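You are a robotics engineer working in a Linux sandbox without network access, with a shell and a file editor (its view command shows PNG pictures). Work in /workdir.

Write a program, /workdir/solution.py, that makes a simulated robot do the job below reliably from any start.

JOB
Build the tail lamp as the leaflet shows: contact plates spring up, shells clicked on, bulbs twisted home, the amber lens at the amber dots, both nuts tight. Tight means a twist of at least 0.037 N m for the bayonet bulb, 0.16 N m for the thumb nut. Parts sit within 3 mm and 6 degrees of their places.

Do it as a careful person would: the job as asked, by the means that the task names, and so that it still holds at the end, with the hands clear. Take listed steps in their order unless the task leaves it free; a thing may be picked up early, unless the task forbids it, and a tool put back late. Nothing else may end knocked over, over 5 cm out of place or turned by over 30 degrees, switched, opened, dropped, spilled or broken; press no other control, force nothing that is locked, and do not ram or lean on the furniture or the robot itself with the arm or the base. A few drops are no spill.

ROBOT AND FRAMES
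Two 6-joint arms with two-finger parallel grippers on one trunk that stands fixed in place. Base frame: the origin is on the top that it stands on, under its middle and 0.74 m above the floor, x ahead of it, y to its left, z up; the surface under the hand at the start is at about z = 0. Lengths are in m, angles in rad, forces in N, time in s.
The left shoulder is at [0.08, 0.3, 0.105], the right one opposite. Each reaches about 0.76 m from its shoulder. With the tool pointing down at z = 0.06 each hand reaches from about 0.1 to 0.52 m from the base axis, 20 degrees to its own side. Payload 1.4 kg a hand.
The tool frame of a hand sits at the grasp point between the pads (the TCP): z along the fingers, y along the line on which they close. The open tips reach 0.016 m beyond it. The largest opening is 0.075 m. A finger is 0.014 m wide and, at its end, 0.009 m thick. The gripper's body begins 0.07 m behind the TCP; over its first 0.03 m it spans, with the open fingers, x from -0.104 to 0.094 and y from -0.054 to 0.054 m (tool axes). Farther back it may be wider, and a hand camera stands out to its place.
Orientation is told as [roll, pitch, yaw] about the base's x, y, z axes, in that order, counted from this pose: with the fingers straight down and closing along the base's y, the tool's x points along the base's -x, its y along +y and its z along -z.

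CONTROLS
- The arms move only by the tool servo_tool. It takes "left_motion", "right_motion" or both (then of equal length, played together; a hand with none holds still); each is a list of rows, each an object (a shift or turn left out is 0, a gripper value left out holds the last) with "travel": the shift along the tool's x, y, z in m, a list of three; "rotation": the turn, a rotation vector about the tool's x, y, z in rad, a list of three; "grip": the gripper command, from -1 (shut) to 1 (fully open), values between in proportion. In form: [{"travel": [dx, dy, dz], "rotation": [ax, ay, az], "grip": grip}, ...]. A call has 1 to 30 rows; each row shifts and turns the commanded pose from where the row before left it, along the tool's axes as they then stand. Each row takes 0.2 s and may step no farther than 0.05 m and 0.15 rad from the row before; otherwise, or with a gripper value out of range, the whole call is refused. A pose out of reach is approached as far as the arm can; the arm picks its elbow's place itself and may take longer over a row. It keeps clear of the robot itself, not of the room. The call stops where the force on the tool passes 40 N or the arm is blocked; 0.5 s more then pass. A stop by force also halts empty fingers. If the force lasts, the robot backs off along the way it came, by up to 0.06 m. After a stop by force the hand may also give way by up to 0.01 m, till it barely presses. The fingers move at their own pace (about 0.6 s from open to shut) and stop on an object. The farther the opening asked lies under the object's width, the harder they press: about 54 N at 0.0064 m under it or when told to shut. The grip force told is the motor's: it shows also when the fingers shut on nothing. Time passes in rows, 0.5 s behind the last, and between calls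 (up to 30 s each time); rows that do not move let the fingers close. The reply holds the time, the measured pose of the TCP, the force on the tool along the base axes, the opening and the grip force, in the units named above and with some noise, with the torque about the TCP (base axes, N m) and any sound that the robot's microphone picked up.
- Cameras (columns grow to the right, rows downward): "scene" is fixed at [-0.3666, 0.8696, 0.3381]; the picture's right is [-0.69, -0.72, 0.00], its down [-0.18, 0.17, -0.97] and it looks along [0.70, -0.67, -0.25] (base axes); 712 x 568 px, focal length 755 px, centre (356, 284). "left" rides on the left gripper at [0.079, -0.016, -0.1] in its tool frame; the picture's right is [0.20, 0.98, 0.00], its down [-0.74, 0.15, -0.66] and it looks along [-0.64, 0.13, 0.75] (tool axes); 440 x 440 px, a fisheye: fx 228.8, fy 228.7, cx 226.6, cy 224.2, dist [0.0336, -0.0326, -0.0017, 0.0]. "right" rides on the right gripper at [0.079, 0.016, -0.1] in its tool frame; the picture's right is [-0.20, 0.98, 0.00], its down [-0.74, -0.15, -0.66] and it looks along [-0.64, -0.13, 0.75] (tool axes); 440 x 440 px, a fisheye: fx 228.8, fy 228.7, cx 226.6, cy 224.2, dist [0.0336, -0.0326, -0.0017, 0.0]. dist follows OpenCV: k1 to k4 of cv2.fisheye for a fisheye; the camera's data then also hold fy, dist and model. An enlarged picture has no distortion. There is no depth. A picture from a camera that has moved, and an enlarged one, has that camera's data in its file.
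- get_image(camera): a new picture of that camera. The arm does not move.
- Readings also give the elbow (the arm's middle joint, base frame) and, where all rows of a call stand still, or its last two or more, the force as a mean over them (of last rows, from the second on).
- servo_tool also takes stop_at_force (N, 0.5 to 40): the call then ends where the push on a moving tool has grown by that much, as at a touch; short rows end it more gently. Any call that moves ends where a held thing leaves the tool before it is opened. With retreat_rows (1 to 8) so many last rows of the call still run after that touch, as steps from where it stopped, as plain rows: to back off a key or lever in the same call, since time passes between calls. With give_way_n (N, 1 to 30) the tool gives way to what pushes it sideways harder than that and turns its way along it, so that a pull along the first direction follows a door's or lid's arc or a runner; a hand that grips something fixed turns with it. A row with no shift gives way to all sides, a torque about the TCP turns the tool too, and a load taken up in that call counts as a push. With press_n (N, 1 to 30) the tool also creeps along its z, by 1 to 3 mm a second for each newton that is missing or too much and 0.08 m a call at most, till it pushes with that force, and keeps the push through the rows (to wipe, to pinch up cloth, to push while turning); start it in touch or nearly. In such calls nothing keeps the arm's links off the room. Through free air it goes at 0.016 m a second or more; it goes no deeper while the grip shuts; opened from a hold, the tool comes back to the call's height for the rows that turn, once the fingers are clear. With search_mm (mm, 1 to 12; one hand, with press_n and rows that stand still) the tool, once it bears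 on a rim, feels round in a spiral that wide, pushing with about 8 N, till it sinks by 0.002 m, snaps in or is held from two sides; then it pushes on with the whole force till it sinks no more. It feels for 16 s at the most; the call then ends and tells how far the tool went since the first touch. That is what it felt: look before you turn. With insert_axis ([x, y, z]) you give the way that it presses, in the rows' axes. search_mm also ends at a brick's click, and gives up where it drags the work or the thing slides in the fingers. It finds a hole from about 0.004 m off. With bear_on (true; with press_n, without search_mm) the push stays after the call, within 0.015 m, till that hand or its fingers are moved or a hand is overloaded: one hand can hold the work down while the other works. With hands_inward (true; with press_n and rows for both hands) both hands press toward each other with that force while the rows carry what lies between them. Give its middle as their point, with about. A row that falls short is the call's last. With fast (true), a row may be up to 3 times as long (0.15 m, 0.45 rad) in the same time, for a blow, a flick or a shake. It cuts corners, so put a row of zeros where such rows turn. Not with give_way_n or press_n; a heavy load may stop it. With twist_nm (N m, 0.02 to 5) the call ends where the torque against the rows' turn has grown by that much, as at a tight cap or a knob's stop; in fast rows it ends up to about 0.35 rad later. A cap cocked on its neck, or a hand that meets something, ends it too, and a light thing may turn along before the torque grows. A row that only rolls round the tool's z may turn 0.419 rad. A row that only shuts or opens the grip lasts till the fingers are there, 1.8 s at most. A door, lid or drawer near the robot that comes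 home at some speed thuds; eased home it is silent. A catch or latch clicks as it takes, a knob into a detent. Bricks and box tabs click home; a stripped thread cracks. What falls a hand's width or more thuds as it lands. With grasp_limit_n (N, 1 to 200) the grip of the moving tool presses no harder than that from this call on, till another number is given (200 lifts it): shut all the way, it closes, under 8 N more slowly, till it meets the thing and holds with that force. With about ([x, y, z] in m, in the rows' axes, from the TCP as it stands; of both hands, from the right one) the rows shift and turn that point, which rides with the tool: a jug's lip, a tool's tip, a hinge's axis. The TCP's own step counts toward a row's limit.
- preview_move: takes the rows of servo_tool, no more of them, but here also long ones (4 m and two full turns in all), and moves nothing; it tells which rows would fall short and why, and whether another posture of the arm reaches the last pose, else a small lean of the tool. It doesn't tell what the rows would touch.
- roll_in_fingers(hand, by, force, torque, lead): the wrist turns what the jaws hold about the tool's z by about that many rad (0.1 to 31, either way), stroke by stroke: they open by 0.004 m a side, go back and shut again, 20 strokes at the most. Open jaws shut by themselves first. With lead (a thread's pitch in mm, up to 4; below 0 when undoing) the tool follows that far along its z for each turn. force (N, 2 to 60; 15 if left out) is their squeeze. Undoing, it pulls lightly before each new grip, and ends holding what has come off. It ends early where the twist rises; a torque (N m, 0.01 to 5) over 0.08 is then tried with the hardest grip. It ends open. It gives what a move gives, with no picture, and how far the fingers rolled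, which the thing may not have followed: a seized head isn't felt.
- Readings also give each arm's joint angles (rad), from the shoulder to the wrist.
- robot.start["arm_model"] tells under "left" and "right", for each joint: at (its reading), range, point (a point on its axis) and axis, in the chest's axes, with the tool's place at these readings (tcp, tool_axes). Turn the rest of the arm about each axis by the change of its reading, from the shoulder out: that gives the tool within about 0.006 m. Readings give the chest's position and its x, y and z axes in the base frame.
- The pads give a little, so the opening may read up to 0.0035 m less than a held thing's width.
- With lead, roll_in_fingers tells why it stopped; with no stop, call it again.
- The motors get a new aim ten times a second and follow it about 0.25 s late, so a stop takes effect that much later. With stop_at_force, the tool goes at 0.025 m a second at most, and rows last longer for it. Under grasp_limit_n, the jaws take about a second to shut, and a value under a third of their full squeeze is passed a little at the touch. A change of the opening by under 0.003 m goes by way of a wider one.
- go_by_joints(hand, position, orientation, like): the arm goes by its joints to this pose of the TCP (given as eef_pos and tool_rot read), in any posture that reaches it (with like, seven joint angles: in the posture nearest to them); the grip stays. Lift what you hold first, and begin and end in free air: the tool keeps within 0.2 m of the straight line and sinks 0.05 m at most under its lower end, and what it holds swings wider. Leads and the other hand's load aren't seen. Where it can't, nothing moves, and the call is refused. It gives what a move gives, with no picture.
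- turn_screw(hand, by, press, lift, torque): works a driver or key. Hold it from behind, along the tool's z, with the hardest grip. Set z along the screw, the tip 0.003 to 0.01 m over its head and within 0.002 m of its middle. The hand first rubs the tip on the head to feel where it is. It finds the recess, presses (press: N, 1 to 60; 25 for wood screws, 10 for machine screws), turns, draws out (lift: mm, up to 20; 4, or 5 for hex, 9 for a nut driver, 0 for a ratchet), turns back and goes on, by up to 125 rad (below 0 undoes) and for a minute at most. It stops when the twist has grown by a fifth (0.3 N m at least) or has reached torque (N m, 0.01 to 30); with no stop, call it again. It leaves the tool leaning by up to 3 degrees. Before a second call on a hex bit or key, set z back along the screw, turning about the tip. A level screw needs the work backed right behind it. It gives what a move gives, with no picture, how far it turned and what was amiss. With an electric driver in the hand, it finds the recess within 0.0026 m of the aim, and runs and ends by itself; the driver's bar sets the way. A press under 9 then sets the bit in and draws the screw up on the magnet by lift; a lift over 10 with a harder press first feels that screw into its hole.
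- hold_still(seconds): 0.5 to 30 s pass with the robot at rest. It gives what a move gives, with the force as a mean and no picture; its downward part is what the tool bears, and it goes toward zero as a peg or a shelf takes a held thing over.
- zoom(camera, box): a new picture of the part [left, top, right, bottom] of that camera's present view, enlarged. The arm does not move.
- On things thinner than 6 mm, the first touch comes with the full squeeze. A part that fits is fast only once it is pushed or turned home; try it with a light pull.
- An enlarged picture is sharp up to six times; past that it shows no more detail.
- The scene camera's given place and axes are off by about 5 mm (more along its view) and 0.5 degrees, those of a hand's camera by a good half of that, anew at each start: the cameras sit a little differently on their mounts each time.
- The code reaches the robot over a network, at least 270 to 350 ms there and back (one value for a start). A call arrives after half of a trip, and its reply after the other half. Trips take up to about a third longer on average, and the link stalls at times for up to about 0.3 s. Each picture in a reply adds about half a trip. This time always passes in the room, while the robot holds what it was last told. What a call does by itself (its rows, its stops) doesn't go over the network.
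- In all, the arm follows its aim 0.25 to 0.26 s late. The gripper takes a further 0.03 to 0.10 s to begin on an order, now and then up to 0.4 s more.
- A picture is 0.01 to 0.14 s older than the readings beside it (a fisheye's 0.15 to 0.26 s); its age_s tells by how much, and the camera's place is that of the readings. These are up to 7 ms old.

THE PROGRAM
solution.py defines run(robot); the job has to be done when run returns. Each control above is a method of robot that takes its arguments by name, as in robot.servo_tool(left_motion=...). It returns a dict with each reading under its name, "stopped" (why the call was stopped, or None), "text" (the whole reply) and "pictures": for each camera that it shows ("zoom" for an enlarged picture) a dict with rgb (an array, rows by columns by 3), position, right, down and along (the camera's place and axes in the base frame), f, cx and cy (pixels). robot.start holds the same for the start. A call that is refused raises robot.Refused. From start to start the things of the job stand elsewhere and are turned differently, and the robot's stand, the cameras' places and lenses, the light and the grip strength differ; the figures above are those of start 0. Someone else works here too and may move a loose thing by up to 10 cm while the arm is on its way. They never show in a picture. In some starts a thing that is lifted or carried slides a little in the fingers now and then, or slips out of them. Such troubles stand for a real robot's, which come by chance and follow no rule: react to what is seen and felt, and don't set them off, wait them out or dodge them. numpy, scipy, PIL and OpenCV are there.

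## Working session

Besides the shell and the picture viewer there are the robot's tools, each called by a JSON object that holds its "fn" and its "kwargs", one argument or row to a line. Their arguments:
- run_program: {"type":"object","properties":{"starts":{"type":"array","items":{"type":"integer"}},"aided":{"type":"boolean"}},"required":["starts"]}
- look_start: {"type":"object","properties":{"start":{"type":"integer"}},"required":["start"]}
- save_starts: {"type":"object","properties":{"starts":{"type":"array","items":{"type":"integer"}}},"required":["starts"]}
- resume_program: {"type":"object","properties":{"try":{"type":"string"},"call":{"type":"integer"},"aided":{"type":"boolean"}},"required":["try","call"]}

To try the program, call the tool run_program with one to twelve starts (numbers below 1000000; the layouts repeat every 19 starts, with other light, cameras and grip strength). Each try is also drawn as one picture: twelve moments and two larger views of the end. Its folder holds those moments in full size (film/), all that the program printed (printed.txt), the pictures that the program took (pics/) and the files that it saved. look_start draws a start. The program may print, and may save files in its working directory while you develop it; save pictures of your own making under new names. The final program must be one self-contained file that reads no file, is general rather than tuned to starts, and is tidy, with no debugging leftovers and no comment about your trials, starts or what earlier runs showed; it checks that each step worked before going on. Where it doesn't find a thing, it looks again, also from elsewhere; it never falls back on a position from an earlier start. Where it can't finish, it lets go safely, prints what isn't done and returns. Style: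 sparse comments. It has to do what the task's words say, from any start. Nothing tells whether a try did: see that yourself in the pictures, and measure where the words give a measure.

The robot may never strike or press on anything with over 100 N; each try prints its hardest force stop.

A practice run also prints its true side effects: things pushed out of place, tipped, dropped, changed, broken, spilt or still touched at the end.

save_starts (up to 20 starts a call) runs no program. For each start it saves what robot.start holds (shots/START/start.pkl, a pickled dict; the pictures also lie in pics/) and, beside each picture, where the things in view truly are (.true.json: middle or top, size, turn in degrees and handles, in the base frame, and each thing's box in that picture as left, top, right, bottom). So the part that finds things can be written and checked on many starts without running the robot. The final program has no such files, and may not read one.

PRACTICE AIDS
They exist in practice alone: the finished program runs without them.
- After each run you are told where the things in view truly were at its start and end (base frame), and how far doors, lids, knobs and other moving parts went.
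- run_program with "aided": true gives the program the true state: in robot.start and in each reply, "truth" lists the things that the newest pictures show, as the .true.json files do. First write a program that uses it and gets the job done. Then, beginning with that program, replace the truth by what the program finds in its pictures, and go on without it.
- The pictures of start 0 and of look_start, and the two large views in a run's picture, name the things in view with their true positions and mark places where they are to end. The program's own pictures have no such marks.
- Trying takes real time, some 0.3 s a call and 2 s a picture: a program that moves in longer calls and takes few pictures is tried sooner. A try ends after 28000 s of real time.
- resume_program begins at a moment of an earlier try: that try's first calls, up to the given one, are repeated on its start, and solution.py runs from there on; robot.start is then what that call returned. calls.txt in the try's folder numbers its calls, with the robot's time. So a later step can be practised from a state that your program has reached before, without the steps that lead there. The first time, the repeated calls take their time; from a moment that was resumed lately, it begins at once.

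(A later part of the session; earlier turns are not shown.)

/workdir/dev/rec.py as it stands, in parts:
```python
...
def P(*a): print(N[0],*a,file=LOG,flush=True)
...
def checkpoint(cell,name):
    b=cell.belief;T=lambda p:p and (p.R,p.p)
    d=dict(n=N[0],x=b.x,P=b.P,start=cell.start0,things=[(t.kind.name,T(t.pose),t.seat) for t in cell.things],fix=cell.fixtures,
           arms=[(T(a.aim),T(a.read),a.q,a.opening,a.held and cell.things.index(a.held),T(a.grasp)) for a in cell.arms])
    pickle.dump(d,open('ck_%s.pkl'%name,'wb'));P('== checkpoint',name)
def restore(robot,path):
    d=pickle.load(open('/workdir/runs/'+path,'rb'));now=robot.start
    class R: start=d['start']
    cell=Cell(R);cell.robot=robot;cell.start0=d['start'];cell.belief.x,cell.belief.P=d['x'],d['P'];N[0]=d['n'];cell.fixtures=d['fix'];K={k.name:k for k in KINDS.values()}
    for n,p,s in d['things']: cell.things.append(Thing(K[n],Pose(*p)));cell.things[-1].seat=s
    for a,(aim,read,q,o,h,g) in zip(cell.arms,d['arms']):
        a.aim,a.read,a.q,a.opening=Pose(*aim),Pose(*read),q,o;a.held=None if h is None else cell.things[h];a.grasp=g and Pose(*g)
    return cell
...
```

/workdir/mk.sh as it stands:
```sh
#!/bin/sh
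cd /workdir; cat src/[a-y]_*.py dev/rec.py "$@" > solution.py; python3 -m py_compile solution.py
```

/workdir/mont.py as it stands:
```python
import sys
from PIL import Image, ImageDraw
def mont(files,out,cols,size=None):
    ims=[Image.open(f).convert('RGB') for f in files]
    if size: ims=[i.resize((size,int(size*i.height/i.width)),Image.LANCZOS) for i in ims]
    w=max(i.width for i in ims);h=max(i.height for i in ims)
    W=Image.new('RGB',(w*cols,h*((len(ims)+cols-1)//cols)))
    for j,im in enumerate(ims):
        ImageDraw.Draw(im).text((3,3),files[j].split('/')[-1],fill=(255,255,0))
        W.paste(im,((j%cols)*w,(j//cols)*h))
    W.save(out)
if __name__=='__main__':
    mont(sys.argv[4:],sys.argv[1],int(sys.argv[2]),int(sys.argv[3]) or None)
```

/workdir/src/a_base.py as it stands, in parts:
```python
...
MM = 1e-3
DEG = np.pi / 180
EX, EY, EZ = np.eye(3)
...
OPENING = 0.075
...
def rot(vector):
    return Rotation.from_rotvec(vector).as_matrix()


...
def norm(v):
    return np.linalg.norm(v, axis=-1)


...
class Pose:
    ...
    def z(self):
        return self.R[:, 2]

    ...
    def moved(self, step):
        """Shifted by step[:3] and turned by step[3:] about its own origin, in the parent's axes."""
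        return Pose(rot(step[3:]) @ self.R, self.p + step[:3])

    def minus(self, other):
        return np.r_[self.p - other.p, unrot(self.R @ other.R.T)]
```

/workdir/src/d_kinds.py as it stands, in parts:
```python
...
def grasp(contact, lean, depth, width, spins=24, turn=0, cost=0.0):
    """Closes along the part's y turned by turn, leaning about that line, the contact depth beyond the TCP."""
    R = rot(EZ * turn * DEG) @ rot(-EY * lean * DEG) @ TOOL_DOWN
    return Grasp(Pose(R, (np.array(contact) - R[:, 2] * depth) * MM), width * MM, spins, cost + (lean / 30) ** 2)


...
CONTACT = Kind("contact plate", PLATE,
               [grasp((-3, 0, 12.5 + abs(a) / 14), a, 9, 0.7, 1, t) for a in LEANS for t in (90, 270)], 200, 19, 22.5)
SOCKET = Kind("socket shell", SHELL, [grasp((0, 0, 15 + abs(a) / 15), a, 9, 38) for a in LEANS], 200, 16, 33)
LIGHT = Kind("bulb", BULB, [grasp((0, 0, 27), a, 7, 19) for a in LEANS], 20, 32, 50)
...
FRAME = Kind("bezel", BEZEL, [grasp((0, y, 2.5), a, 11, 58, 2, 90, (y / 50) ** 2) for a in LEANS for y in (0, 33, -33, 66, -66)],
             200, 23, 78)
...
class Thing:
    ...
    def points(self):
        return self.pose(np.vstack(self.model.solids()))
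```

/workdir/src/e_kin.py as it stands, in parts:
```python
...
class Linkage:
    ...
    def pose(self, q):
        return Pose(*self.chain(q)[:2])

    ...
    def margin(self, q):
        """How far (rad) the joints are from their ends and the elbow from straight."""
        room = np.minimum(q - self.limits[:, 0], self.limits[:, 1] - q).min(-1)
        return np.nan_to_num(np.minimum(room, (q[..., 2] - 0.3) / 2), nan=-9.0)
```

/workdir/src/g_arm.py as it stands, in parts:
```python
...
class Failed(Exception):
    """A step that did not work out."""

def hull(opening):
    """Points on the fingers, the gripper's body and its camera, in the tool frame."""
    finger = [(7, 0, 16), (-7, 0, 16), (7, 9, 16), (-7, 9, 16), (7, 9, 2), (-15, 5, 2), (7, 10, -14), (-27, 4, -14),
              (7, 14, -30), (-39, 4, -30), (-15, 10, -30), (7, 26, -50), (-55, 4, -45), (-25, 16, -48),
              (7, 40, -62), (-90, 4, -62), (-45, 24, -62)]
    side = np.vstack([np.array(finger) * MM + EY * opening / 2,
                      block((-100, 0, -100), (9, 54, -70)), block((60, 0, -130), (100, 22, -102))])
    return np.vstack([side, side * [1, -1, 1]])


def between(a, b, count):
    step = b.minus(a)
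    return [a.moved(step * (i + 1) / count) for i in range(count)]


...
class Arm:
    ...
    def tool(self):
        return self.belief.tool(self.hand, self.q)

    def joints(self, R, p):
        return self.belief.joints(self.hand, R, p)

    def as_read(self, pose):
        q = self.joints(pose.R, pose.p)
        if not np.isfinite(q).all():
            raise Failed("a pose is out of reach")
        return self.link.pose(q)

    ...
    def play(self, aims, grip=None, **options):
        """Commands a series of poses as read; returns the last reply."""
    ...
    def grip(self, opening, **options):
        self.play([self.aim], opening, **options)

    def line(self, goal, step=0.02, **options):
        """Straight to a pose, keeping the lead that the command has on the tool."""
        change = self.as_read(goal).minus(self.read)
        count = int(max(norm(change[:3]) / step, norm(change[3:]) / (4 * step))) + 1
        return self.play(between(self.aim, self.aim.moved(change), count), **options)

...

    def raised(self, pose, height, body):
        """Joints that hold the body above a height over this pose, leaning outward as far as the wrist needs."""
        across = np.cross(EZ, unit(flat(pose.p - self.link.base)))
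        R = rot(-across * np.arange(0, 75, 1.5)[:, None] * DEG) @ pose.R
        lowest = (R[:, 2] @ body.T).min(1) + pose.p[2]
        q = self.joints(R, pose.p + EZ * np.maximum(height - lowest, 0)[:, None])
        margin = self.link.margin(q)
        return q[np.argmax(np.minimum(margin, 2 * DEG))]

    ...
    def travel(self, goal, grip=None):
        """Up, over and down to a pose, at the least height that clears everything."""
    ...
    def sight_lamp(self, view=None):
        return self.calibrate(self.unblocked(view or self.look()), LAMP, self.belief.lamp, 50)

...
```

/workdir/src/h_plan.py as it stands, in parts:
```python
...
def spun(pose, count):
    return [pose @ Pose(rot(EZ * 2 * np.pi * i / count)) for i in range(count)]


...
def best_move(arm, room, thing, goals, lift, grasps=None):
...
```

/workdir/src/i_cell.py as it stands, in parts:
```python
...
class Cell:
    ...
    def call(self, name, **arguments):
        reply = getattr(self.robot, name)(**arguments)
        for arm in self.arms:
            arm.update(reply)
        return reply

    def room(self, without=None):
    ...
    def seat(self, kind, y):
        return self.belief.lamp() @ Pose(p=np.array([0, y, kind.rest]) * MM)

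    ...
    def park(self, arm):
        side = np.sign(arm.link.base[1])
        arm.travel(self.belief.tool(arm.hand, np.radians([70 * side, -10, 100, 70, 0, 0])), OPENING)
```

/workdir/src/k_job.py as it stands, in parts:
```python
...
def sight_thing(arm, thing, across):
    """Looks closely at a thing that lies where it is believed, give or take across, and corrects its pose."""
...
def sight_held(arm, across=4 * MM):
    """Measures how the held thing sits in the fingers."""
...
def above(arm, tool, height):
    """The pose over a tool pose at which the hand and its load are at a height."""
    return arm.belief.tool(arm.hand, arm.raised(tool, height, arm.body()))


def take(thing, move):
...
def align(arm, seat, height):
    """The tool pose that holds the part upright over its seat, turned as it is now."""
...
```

View /tmp/a.png

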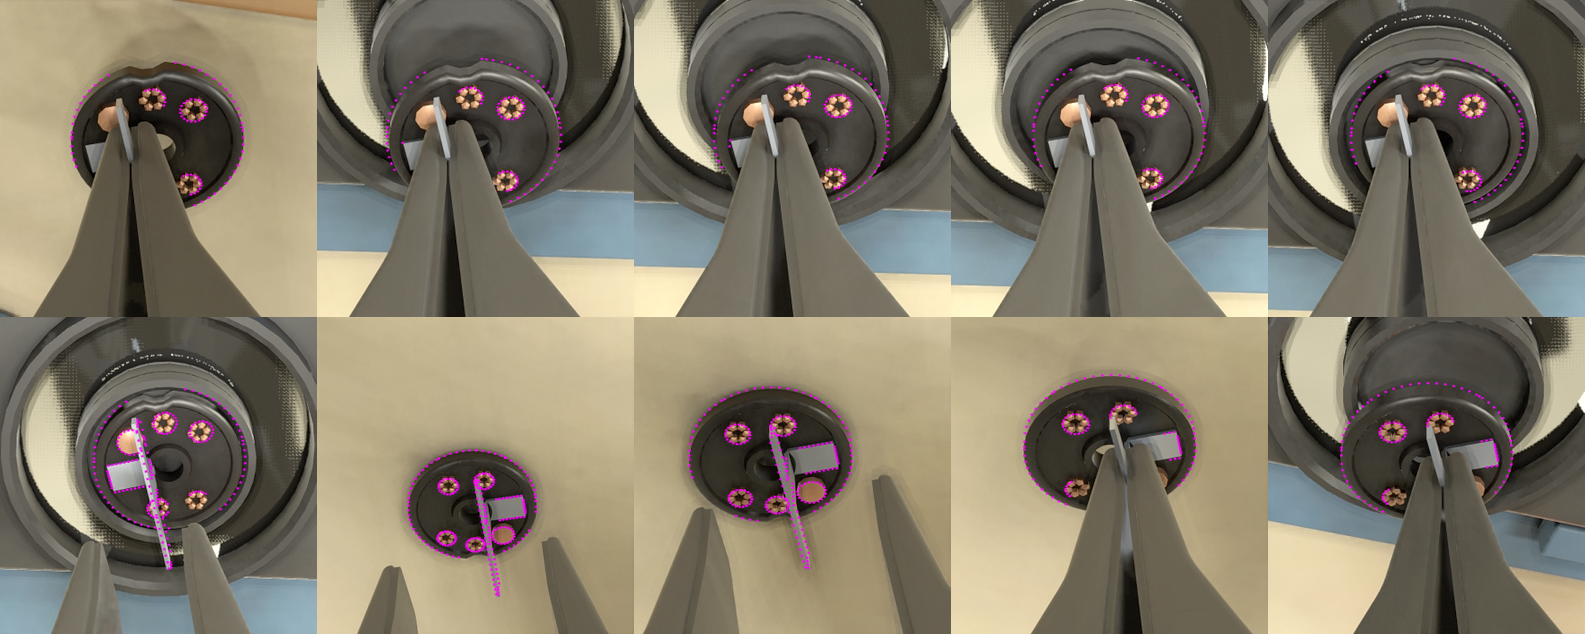

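```bash
cd /workdir && python3 - <<'E'
p='src/g_arm.py';s=open(p).read()
i=s.index('    def line(');j=s.index('    def raised(')
s=s[:i]+'''    def line(self, goal, step=0.02, shake=(), **options):
        """Straight to a pose, keeping the command's lead on the tool. A shake keeps the joints from sticking."""
        change = self.as_read(goal).minus(self.read)
        count = int(max(norm(change[:3]) / step, norm(change[3:]) / (4 * step))) + 1
        aims = between(self.aim, self.aim.moved(change), count)
        if len(shake):
            sizes = np.r_[[shake[0]] * (count - 1), shake]
            sizes[::2] *= -1
            aims += aims[-1:] * (len(shake) - 1)
            shaken = [self.link.joints(aim.R, aim.p) + size * FRICTION for aim, size in zip(aims, sizes)]
            aims = [self.link.pose(q) if self.link.margin(q) > 0 else aim for q, aim in zip(shaken, aims)] + aims[-1:]
        return self.play(aims, **options)

    def settle(self, goal, within=0.7 * MM, tries=3):
        for _ in range(tries):
            error = goal.minus(self.tool)
            if norm(error[:2]) < within and abs(error[2]) < 1.5 * within and norm(error[3:]) < within / 0.06:
                break
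            if self.line(goal, shake=SHAKE)["stopped"]:
                raise Failed("the hand was stopped")

'''+s[j:]
s=s.replace('''def hull(opening):''','''# How far each joint trails its command, and a dying shake in units of that.
FRICTION = np.radians([0.3, 0.5, -0.6, 1.1, 0.7, 1.2])
SHAKE = (1.1, 1.1, 1, 1, 0.9, 0.7, 0.4)


def hull(opening):''')
open(p,'w').write(s)
E
sed -i 's/200, 19, 22.5)/200, 20, 22.5)/; s/200, 16, 33)/200, 16, 34.5)/' src/d_kinds.py
cat > dev/xlib.py <<'E'
def off(arm,y,tag):
    d=(arm.tool@arm.grasp);s=arm.cell.seat(arm.held.kind,y);P('>>',tag,'off',(d.p-s.p)*1000,'tilt',d.z[:2]/DEG,'grasp',arm.grasp.p*1000)
def look(arm,y,tag): arm.sight_lamp();sight_held(arm,2*MM);off(arm,y,tag)
def over(cell,thing,y,grasps=None):
    kind=thing.kind;room=cell.room(thing);rise=(kind.entry-kind.rest)*MM
    move=min((best_move(a,room,thing,spun(cell.seat(kind,y),2 if kind is FRAME else 24),rise+.005,grasps) for a in cell.arms),key=lambda m:m.cost);arm=move.arm
    P('move',kind.name,move.cost,arm.hand,move.opening,np.arccos(-move.grasp.pose.z[2])/DEG)
    for a in cell.arms:
        if a is not arm and abs(a.q[0])<1: cell.park(a)
    take(thing,move)
    arm.travel(above(arm,move.goal@arm.grasp.inv,kind.entry*MM+.010))
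    look(arm,y,'first');arm.line(align(arm,cell.seat(kind,y),rise+.003),shake=SHAKE)
    look(arm,y,'second');arm.settle(align(arm,cell.seat(kind,y),rise+.003),.6*MM);off(arm,y,'settled')
    checkpoint(cell,'over_%s_%d'%(kind.name.split()[-1],y))
    return arm
def lower(arm,y,h,**k):
    r=arm.line(align(arm,arm.cell.seat(arm.held.kind,y),h*MM),2*MM,shake=(.8,.6,.3),**k);off(arm,y,'down');return r
def press(arm,n,rows=8,**k):
    return arm.play([arm.aim]*rows,press_n=n,insert_axis=(-arm.tool.R[2]).tolist(),**k)
def release(arm,y):
    thing=arm.held;thing.pose=arm.tool@arm.grasp;thing.seat=y;arm.grip(min(arm.opening+.012,OPENING));arm.held=None
    arm.line(above(arm,arm.tool,thing.points[:,2].max()+.02),.01);arm.sight_lamp();sight_thing(arm,thing,4*MM)
    P('>> left at',(thing.pose.p-arm.cell.seat(thing.kind,y).p)*1000,thing.pose.z[:2]/DEG)
def loose(cell,kind): return sorted([t for t in cell.things if t.kind is kind and t.seat is None],key=lambda t:abs(t.pose.p[1]-cell.belief.x[1]))
E
cat > dev/x4.py <<'E'
START=12
def run(robot):
    cell=restore(robot,'010_start12/ck_plate66.pkl')
    arm=over(cell,loose(cell,CONTACT)[0],-66);lower(arm,-66,-1.5);look(arm,-66,'in');release(arm,-66);checkpoint(cell,'plates')
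    for y,F in ((0,10),(66,20)):
        arm=over(cell,loose(cell,SOCKET)[0],y);lower(arm,y,8);lower(arm,y,0);look(arm,y,'in')
        for f in (F,30): press(arm,f);look(arm,y,'pressed')
        release(arm,y);checkpoint(cell,'shell%d'%y)
E
./mk.sh dev/xlib.py dev/x4.py
```

```text
(no output)
```

{"fn": "resume_program", "kwargs": {
  "try": "010_start12",
  "call": 81
}}

```text
start 12: the program crashed; ended at 230 s after 63 calls; force stops 0; side effects: none; picture: runs/012_start12/film.png
truly, at the start (base frame, m): bulb contact plate middle [0.31, 0.156, 0.007], turned -74.0 degrees; bulb contact plate middle [0.204, 0.115, 0.007], turned -71.0 degrees; bulb contact plate middle [0.247, -0.059, 0.007], turned 132.0 degrees; amber lens middle [0.478, -0.062, 0.031], turned 63.0 degrees; red lens middle [0.491, 0.249, 0.031], turned 111.0 degrees; white lens middle [0.459, 0.03, 0.031], turned -15.0 degrees; bezel middle [0.493, -0.535, 0.017], turned -90.0 degrees; socket shell middle [0.372, 0.262, 0.017], turned 43.0 degrees; bayonet bulb middle [0.224, -0.294, 0.019], turned -67.0 degrees; socket shell middle [0.372, 0.146, 0.017], turned 67.0 degrees; bayonet bulb middle [0.236, -0.445, 0.024], turned 94.0 degrees; socket shell middle [0.378, 0.035, 0.017], turned 118.0 degrees; bayonet bulb middle [0.076, -0.471, 0.019], turned 151.0 degrees; thumb nut middle [0.404, -0.409, 0.008], turned -3.0 degrees; thumb nut middle [0.313, -0.481, 0.008], turned -180.0 degrees; tail lamp back middle [0.36, -0.2, 0.022], turned -90.0 degrees
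truly, at the end (base frame, m): bulb contact plate middle [0.36, -0.266, 0.027], turned -89.0 degrees; bulb contact plate middle [0.359, -0.134, 0.027], turned -60.0 degrees; amber lens middle [0.478, -0.062, 0.031], turned 63.0 degrees; red lens middle [0.491, 0.249, 0.031], turned 111.0 degrees; white lens middle [0.459, 0.03, 0.031], turned -15.0 degrees; bezel middle [0.493, -0.535, 0.017], turned -90.0 degrees; socket shell middle [0.372, 0.262, 0.017], turned 43.0 degrees; bayonet bulb middle [0.224, -0.294, 0.019], turned -67.0 degrees; socket shell middle [0.374, 0.082, 0.017], turned 67.0 degrees; bayonet bulb middle [0.236, -0.445, 0.024], turned 94.0 degrees; socket shell middle [0.359, -0.2, 0.033], turned -16.0 degrees; bayonet bulb middle [0.076, -0.471, 0.019], turned 151.0 degrees; thumb nut middle [0.404, -0.409, 0.008], turned -3.0 degrees; thumb nut middle [0.313, -0.481, 0.008], turned -180.0 degrees; bulb block middle [0.236, -0.445, 0.009], turned -86.0 degrees; plate board middle [0.193, -0.026, 0.009], turned -68.0 degrees
Traceback (most recent call last):
  File "solution.py", line 1178, in run
    arm=over(cell,loose(cell,SOCKET)[0],y);lower(arm,y,8);lower(arm,y,0);look(arm,y,'in')
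  File "solution.py", line 1158, in over
    take(thing,move)
    ~~~~^^^^^^^^^^^^
  File "solution.py", line 1072, in take
    raise Failed(f"the {thing.kind.name} is not where it was")
<run_path>.Failed: the socket shell is not where it was
```

```bash
cd /workdir && cat runs/012_start12/log.txt | cut -c1-260 | grep -v "fit Lamp"; python3 mont.py /tmp/a.png 5 320 $(ls runs/012_start12/fit/*shell.jpg | tail -10)
```

```text
81 move contact plate 1.6036818663135093 right 0.0247 29.99999999999999
82   servo r 12 t118 [302.3 155.9  52.7] F [0 0 1] w24.2   
83    fit Plate 0.82 201 [321.7 153.6   6.1] d [11.7 -2.4  6.1  0.8 -0.2 -2. ]
84   servo r 2 t120 [316.6 153.3  34.2] F [0 2 2] w24.2   
85    fit Plate 0.76 183 [322.  153.4   6.8] d [ 0.3 -0.2  0.8 -0.   0.1 -0.1]
86   servo r 1 t122 [318.2 155.2  33.5] F [-1  0  2] w24.2   
87   servo r 8 t124 [318.4 155.   28.9] F [-4 -8  0] w24.2   
88   servo r 8 t127 [318.3 156.   29.1] F [-4 -9 -1] w24.2   
89   servo r 8 t129 [316.7 156.1  28.9] F [2 2 3] w24.2   
90   servo r 1 t131 [317.1 155.7  29.2] F [ -4 -10   0] w0.3 {'grasp_limit_n': 200}  
91   servo r 3 t132 [316.5 154.9  44.3] F [ 0 -1 -2] w0.3   
92    fit Plate 0.64 108 [316.9 151.2  21.7] d [-3.4 -1.  -0.7 -0.4  1.2 -0.7]
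93   servo r 21 t138 [ 355.5 -268.    51.4] F [ 0 -1  3] w0.3   
95    fit Plate 0.56 96 [ 358.4 -268.9   28.5] d [-0.1  0.1 -0.   0.3  0.1 -0. ]
95 >> first off [2.  2.  8.5] tilt [-0.5 -1.1] grasp [10.9 -3.1 20.4]
96   servo r 8 t143 [ 356.9 -266.1   47.4] F [2 0 0] w0.3   
98    fit Plate 0.54 91 [ 358.  -268.9   23.9] d [ 0.3 -0.1 -0.2 -0.4  0.1 -0.2]
98 >> second off [1.9 1.8 3.9] tilt [-0.   0.3] grasp [10.7 -3.1 20.8]
99   servo r 8 t147 [ 354.9 -269.5   48.9] F [5 1 1] w0.3   
100   servo r 8 t149 [ 353.1 -267.6   48.1] F [5 0 1] w0.3   
101   servo r 8 t152 [ 356.2 -266.5   49.3] F [-1  0 -2] w0.3   
101 >> settled off [1.9 1.2 6. ] tilt [-0.3 -0.2] grasp [10.7 -3.1 20.8]
101 == checkpoint over_plate_-66
102   servo r 7 t154 [ 353.7 -267.7   44.1] F [-2  0  8] w0.3   
102 >> down off [-0.8 -0.   0.7] tilt [-0.  -0.1] grasp [10.7 -3.1 20.8]
104    fit Plate 0.61 103 [ 356.5 -270.    21. ] d [ 0.6 -0.1 -0.3  0.1 -0.1 -0. ]
104 >> in off [0.6 0.6 1. ] tilt [-0.2 -0.1] grasp [10.4 -3.2 21.4]
105   servo r 1 t157 [ 353.5 -267.3   42.6] F [-1  0  3] w12.4   
106   servo r 4 t159 [ 355.9 -267.4   71.2] F [ 0  1 -4] w12.4   
108    fit Plate 0.60 150 [ 356.6 -270.9   19.3] d [ 0.1 -0.9 -1.7 -0.1  0.2  0.7]
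108 >> left at [ 0.7 -0.2 -0.7] [-0.1 -0.1]
108 == checkpoint plates
108 move socket shell 1.901355293713695 right 0.062 0.0
109   servo r 23 t167 [377.9  32.7  70.8] F [-1 -1  2] w61.6   
110    fit shell 0.86 238 [379.5  31.4   3.8] d [ 1.5 -3.6  3.8  1.5 -0.9 -0. ]
111   servo r 2 t169 [379.1  28.9  31.5] F [7 8 1] w61.6   
112    fit shell 0.94 230 [379.9  30.7   5.6] d [ 0.3 -0.7  1.8  0.3 -0.3 -0.1]
113   servo r 2 t172 [381.5  30.9  31.2] F [5 8 0] w61.6   
114   servo r 8 t174 [380.3  31.2  31.5] F [1 2 0] w61.6   
115   servo r 8 t177 [378.8  30.1  28.8] F [-3 -5 -2] w61.6   
116   servo r 1 t178 [379.   30.1  28.9] F [-2 -2  0] w36.2 {'grasp_limit_n': 200}  
117   servo r 3 t180 [379.5  30.9  46.5] F [ 0  2 -3] w36.2   
118    fit shell 0.97 189 [377.6  29.5  22.5] d [-0.2 -0.1 -0.6 -0.7  0.1 -0. ]
119   servo r 23 t186 [ 358.  -202.3   67.5] F [-1  0  1] w36.2   
121    fit shell 0.95 186 [ 359.6 -200.4   43. ] d [-0.1 -0.1  0.  -0.1  0.1 -0. ]
121 >> first off [ 2.3  4.4 27. ] tilt [-0.3 -0.7] grasp [ 0.1  0.2 24.5]
122   servo r 8 t190 [ 356.2 -205.4   59.8] F [ 2  0 -1] w36.2   
124    fit shell 0.96 188 [ 356.8 -205.8   35.2] d [ 0.1  0.  -0.   0.  -0.1  0. ]
124 >> second off [-0.6 -1.1 19.2] tilt [0.1 0.3] grasp [-0.   0.2 24.5]
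125   servo r 8 t195 [ 359.3 -207.    62.4] F [-1  1  2] w36.2   
126   servo r 8 t197 [ 357.5 -204.1   61.9] F [1 0 2] w36.2   
127   servo r 8 t200 [ 357.6 -204.6   61.8] F [2 0 0] w36.2   
127 >> settled off [ 0.5  0.2 21.3] tilt [-0.1 -0.1] grasp [-0.   0.2 24.5]
127 == checkpoint over_shell_0
128   servo r 10 t203 [ 356.5 -205.1   48.4] F [5 1 0] w36.2   
128 >> down off [-0.8 -0.4  7.9] tilt [0.2 0. ] grasp [-0.   0.2 24.5]
129   servo r 7 t205 [ 356.4 -205.1   40.8] F [0 0 1] w36.2   
129 >> down off [-0.8 -0.4  0.2] tilt [ 0.1 -0. ] grasp [-0.   0.2 24.5]
131    fit shell 0.92 181 [ 357.3 -204.8   16.4] d [ 0.1 -0.   0.1 -0.1 -0.2  0. ]
131 >> in off [-0.1 -0.1  0.4] tilt [-0.2  0.1] grasp [-0.1  0.2 24.5]
132   servo r 8 t209 [ 356.8 -204.8   38.2] F [-4 -1 10] w36.2 {'press_n': 10, 'insert_axis': [0.006520251797815713, 0.0111179547796608, 0.9999169352491288]}  ['heard: snap']
134    fit shell 0.92 184 [ 357.4 -204.5   14.8] d [ 0.3 -0.  -0.1  0.  -0.8  0. ]
134 >> pressed off [ 0.1  0.3 -1.2] tilt [-1.2 -0. ] grasp [-0.4  0.1 24.6]
135   servo r 8 t213 [ 354.  -205.5   34.6] F [ 5  1 30] w36.2 {'press_n': 30, 'insert_axis': [0.008417527129240706, 0.011032466141757279, 0.9999037103280791]}  
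137    fit shell 0.93 184 [ 357.6 -204.1   13.5] d [-0.  -0.   0.  -0.1  0.2 -0. ]
137 >> pressed off [ 0.6  0.7 -2.5] tilt [-1.4 -0. ] grasp [-0.4  0.1 24.5]
138   servo r 1 t216 [ 358.2 -208.5   37.2] F [ 4 -4 29] w47.5   
139   servo r 5 t218 [ 361.1 -205.9   68.3] F [ 0  0 -3] w47.8   
141    fit shell 0.93 244 [ 357.3 -204.5   15.3] d [-0.3 -0.4  1.8  0.1  0.2  0. ]
141 >> left at [ 0.3  0.3 -0.7] [-1.3 -0.1]
141 == checkpoint shell0
141 move socket shell 2.7275882162315783 left 0.062 29.99999999999999
142   servo r 15 t225 [ 146.3 -539.9  103.7] F [ 2 -4  2] w75.2   
143   servo l 16 t229 [363.2 146.4  70.1] F [1 0 2] w62.1   
144    fit shell 0.01 2 [370.5 142.8  -0. ] d [-1.5 -3.2 -0.  -0.   0.  -0. ]
```

View /tmp/a.png

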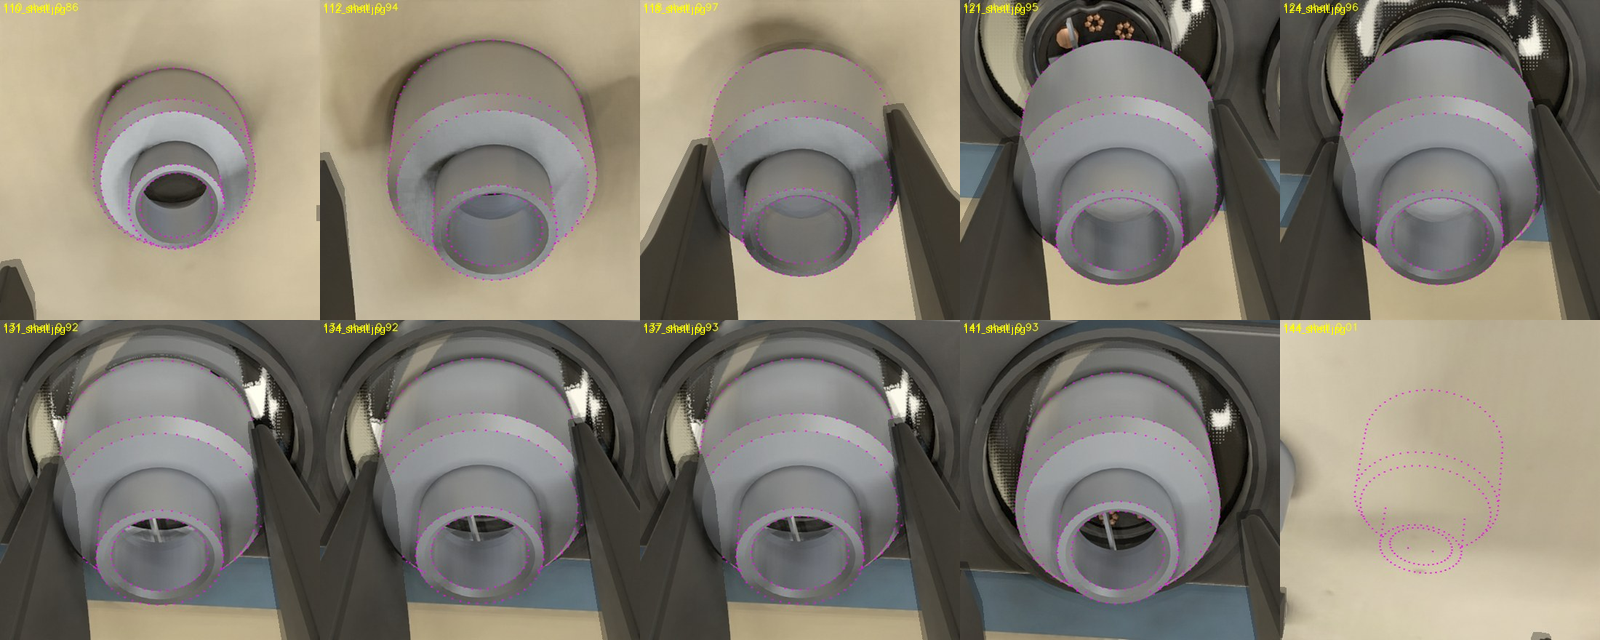

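```bash
cd /workdir
cat > dev/x5.py <<'E'
START=12
def spin(arm,a,**k):
    n=int(abs(a)/.14)+1;r=arm.play([arm.aim@Pose(rot(EZ*a*(i+1)/n)) for i in range(n)],**k);P('   torque',np.array(r[arm.hand+'_ft_torque'])*1000,'roll',arm.q[5]/DEG);return r
def run(robot):
    cell=restore(robot,'012_start12/ck_shell0.pkl');y=0
    arm=over(cell,loose(cell,LIGHT)[0],y,LIGHT.grasps[:1]);lower(arm,y,10);lower(arm,y,3);look(arm,y,'in')
    press(arm,3);look(arm,y,'pressed');checkpoint(cell,'bulb_in')
    for i in range(4):
        r=spin(arm,.4,press_n=3,twist_nm=.06);look(arm,y,'spun')
        if r['stopped']: break
    checkpoint(cell,'bulb_spun')
    r=cell.call('roll_in_fingers',hand=arm.hand,by=2.,force=15,torque=.06);arm.aim=arm.read;look(arm,y,'rolled')
    release(arm,y);checkpoint(cell,'bulb0')
E
./mk.sh dev/xlib.py dev/x5.py
```

```text
(no output)
```

{"fn": "resume_program", "kwargs": {
  "try": "012_start12",
  "call": 141
}}

```text
start 12: the program ran to its end; ended at 300 s after 44 calls; force stops 0; side effects: none; picture: runs/013_start12/film.png
truly, at the start (base frame, m): bulb contact plate middle [0.31, 0.156, 0.007], turned -74.0 degrees; bulb contact plate middle [0.204, 0.115, 0.007], turned -71.0 degrees; bulb contact plate middle [0.247, -0.059, 0.007], turned 132.0 degrees; amber lens middle [0.478, -0.062, 0.031], turned 63.0 degrees; red lens middle [0.491, 0.249, 0.031], turned 111.0 degrees; white lens middle [0.459, 0.03, 0.031], turned -15.0 degrees; bezel middle [0.493, -0.535, 0.017], turned -90.0 degrees; socket shell middle [0.372, 0.262, 0.017], turned 43.0 degrees; bayonet bulb middle [0.224, -0.294, 0.019], turned -67.0 degrees; socket shell middle [0.372, 0.146, 0.017], turned 67.0 degrees; bayonet bulb middle [0.236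, -0.445, 0.024], turned 94.0 degrees; socket shell middle [0.378, 0.035, 0.017], turned 118.0 degrees; bayonet bulb middle [0.076, -0.471, 0.019], turned 151.0 degrees; thumb nut middle [0.404, -0.409, 0.008], turned -3.0 degrees; thumb nut middle [0.313, -0.481, 0.008], turned -180.0 degrees; tail lamp back middle [0.36, -0.2, 0.022], turned -90.0 degrees
truly, at the end (base frame, m): bulb contact plate middle [0.361, -0.265, 0.027], turned -90.0 degrees; bulb contact plate middle [0.361, -0.134, 0.027], turned -61.0 degrees; amber lens middle [0.478, -0.062, 0.031], turned 63.0 degrees; white lens middle [0.459, 0.03, 0.031], turned -15.0 degrees; bezel middle [0.493, -0.535, 0.017], turned -90.0 degrees; socket shell middle [0.372, 0.262, 0.017], turned 43.0 degrees; bayonet bulb middle [0.361, -0.199, 0.053], turned -108.0 degrees; socket shell middle [0.361, -0.199, 0.033], turned -21.0 degrees; bayonet bulb middle [0.076, -0.471, 0.019], turned 151.0 degrees; thumb nut middle [0.404, -0.409, 0.008], turned -3.0 degrees; thumb nut middle [0.313, -0.481, 0.008], turned -180.0 degrees; tail lamp back middle [0.361, -0.199, 0.022], turned -90.0 degrees; plate board middle [0.193, -0.026, 0.009], turned -68.0 degrees; leaflet middle [0.63, -0.156, 0.133], turned -89.0 degrees; bulb block middle [0.236, -0.445, 0.009], turned -86.0 degrees; bezel rest middle [0.493, -0.535, 0.007], turned -90.0 degrees
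```

```bash
cd /workdir && cat runs/013_start12/log.txt | cut -c1-420 | grep -v "fit Lamp" | sed "s/'insert_axis.*\]}/}/"; python3 mont.py /tmp/a.png 5 320 $(ls runs/013_start12/fit/*bulb.jpg | sed -n '2,5p;6,20p' | head -10)
```

```text
141 move bulb 1.7322130973371428 right 0.043 0.0
142   servo r 10 t221 [ 223.7 -292.6   59.6] F [0 1 2] w43.2   
143    fit bulb 0.78 122 [ 220.4 -297.8   -3.3] d [-3.6 -3.8 -3.3 -0.  -0.2 -0.1]
144   servo r 2 t223 [ 218.9 -296.    38.6] F [1 2 1] w43.2   
145    fit bulb 0.79 127 [ 218.8 -298.1   -3.2] d [-1.7 -0.3  0.1  0.1  0.4 -0. ]
146   servo r 2 t226 [ 219.4 -297.6   33.8] F [-1  0  3] w43.2   
147   servo r 8 t228 [ 218.7 -298.6   29.8] F [ 4 -1  1] w43.2   
148   servo r 1 t231 [ 218.4 -297.6   29.5] F [-2  0  0] w17.3 {'grasp_limit_n': 20}  
149   servo r 3 t233 [ 219.8 -297.8   48. ] F [ 1 -1 -3] w17.3   
150    fit bulb 0.72 83 [ 220.1 -299.1   15.2] d [ 0.8 -1.3  0.8 -1.8 -1.4 -0. ]
151   servo r 12 t237 [ 358.9 -204.    85.2] F [-1 -1  2] w17.3   
153    fit bulb 0.77 89 [ 359.8 -204.    54. ] d [-0.8 -0.   1.8 -0.1 -1.5 -0. ]
153 >> first off [ 2.8  0.9 22. ] tilt [-2.2 -0.1] grasp [-0.6 -0.4 31.5]
154   servo r 8 t242 [ 360.5 -205.8   83.1] F [0 0 1] w17.3   
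156    fit bulb 0.82 94 [ 359.6 -205.2   51.8] d [-0.1 -0.1  0.2 -0.1 -0.1 -0. ]
156 >> second off [ 2.6 -0.4 19.8] tilt [-0.2  0.4] grasp [-0.5 -0.4 31.3]
157   servo r 8 t246 [ 356.7 -205.9   81.9] F [6 3 1] w17.3   
158   servo r 8 t248 [ 359.8 -204.1   85.9] F [1 0 0] w17.3   
159   servo r 8 t251 [ 357.2 -203.9   84.3] F [-1  0 -1] w17.3   
159 >> settled off [-1.5  0.8 21.1] tilt [0.2 0. ] grasp [-0.5 -0.4 31.3]
159 == checkpoint over_bulb_0
160   servo r 9 t254 [ 357.5 -204.8   76.9] F [-4 -1  6] w17.3   
160 >> down off [-1.  -0.  13.6] tilt [-0. -0.] grasp [-0.5 -0.4 31.3]
161   servo r 9 t256 [ 358.  -205.8   66.6] F [-5 -2  4] w17.3   ['heard: pop']
161 >> down off [-0.7 -1.1  3.4] tilt [0.3 0. ] grasp [-0.5 -0.4 31.3]
163    fit bulb 0.53 61 [ 355.6 -205.4   36.9] d [ 0.  -0.   0.6 -0.6  1.9  0. ]
163 >> in off [-1.4 -0.5  4.9] tilt [2.3 0.6] grasp [-0.4 -0.5 30.7]
164   servo r 8 t261 [ 357.3 -205.5   67. ] F [-1  0  4] w17.3 {'press_n': 3, }  
166    fit bulb 0.53 60 [ 355.5 -205.4   37.1] d [-0.1  0.   0.2 -0.1  0.   0. ]
166 >> pressed off [-1.6 -0.5  5.1] tilt [2.3 0.7] grasp [-0.3 -0.4 30.4]
166 == checkpoint bulb_in
167   servo r 3 t264 [ 357.7 -205.5   66.8] F [2 0 4] w17.3 {'press_n': 3, 'twist_nm': 0.06}  ['heard: snap']
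167    torque [160. -60. 130.] roll 19.124370843725835
169    fit bulb 0.50 56 [ 355.2 -205.4   37.1] d [-0.4  0.3  0.5  0.5 -0.  -0. ]
169 >> spun off [-1.9 -0.5  5.1] tilt [3.2 0.8] grasp [ 0.2 -0.2 30. ]
170   servo r 3 t268 [ 357.2 -205.1   66.9] F [4 0 5] w17.5 {'press_n': 3, 'twist_nm': 0.06}  
170    torque [ 260. -200.  150.] roll 38.87676426066054
172    fit bulb 0.52 59 [ 354.2 -205.3   36.1] d [-0.7  0.1 -1.   1.3  2.9 -0.1]
172 >> spun off [-3.1 -0.4  4.1] tilt [ 6.7 -0.3] grasp [ 0.7 -0.4 31. ]
173   servo r 3 t272 [ 357.1 -204.5   67.1] F [ 4 -1  6] w17.5 {'press_n': 3, 'twist_nm': 0.06}  
173    torque [ 180. -180.  180.] roll 59.91174675473052
175    fit bulb 0.48 55 [ 354.6 -204.6   36.6] d [ 0.9 -0.5 -0.5  1.4 -0.  -0.2]
175 >> spun off [-2.6  0.4  4.6] tilt [ 6.6 -2.7] grasp [-0.3 -0.  31.4]
176   servo r 3 t275 [ 356.7 -204.2   67.4] F [3 1 4] w17.5 {'press_n': 3, 'twist_nm': 0.06}  
176    torque [  90. -170.  240.] roll 81.84828423638902
178    fit bulb 0.48 55 [ 354.6 -204.5   36.9] d [ 0.5 -0.3 -0.1 -0.4 -0.7  0. ]
178 >> spun off [-2.6  0.5  4.9] tilt [ 5.3 -2.7] grasp [-0.7  0.3 31.5]
178 == checkpoint bulb_spun
179   roll_ r 0 t293 [ 357.6 -201.8   67.7] F [0 0 1] w18.1 {'by': 2.0, 'force': 15, 'torque': 0.06} the grip shut on nothing ['heard: pop', 'fingers rolled: 0.0', 'strokes: 0', 'stopped: the grip shut on nothing']
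181    fit bulb 0.47 56 [ 358.1 -204.    37.2] d [ 0.4  0.   0.1  3.8 -1.2 -0.3]
181 >> rolled off [0.8 1.1 5.2] tilt [ 1.8 -6.7] grasp [-0.6  0.8 31.3]
182   servo r 1 t296 [ 358.2 -201.8   67.8] F [-6  0 -1] w30.3   
183   servo r 5 t298 [ 358.6 -201.2  108.8] F [ 1  1 -4] w30.3   
185    fit bulb 0.54 85 [ 356.1 -203.4   35.7] d [-2.   0.6 -1.5 -0.2 -0.   0. ]
185 >> left at [-1.2  1.6  3.7] [ 1.8 -6.6]
185 == checkpoint bulb0
```

View /tmp/a.png

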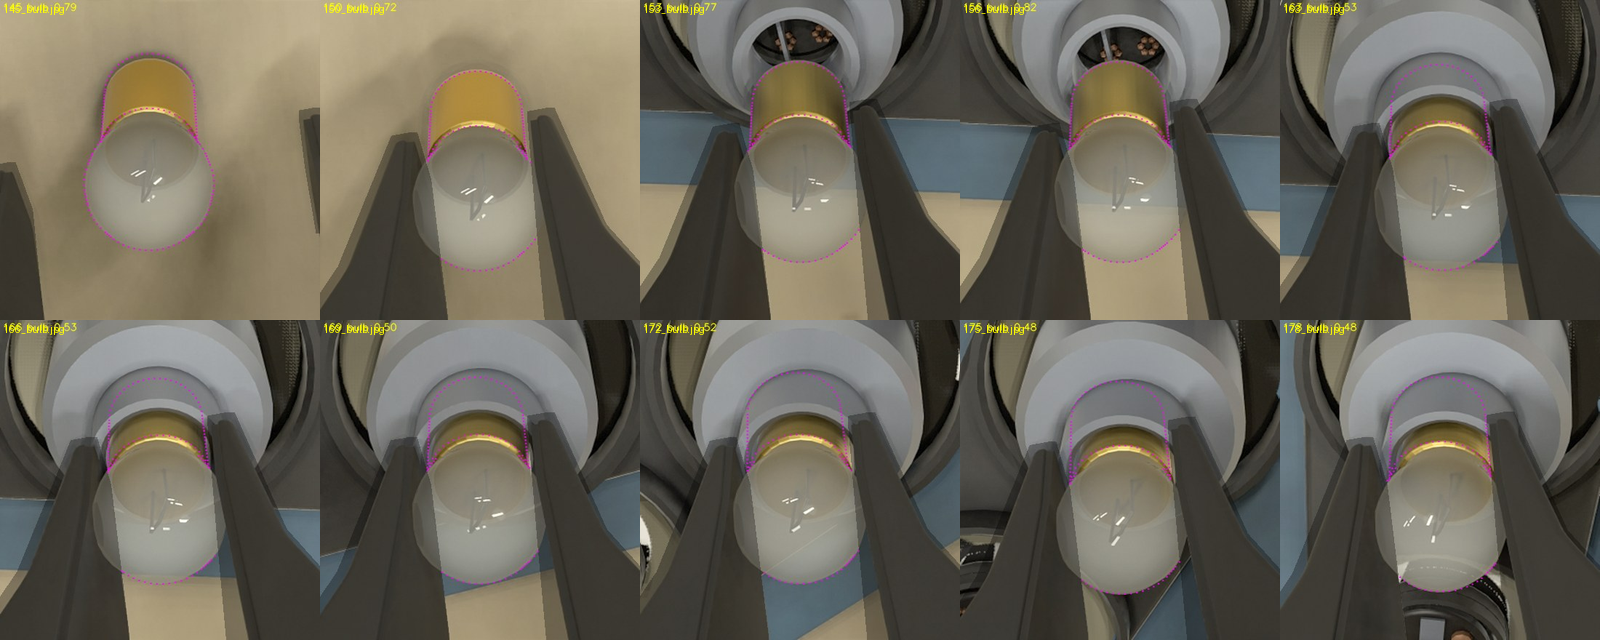

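```bash
cd /workdir && ls runs/013_start12/film; python3 -c "
from PIL import Image
im=Image.open('runs/013_start12/film.png');print(im.size);w,h=im.size;im.crop((0,int(h*.52),w,h)).save('/tmp/a.png')"
```

```text
00_112s.png
01_127s.png
02_138s.png
03_154s.png
04_166s.png
05_185s.png
06_195s.png
07_221s.png
08_234s.png
09_261s.png
10_275s.png
11_300s.png
(1280, 1000)
```

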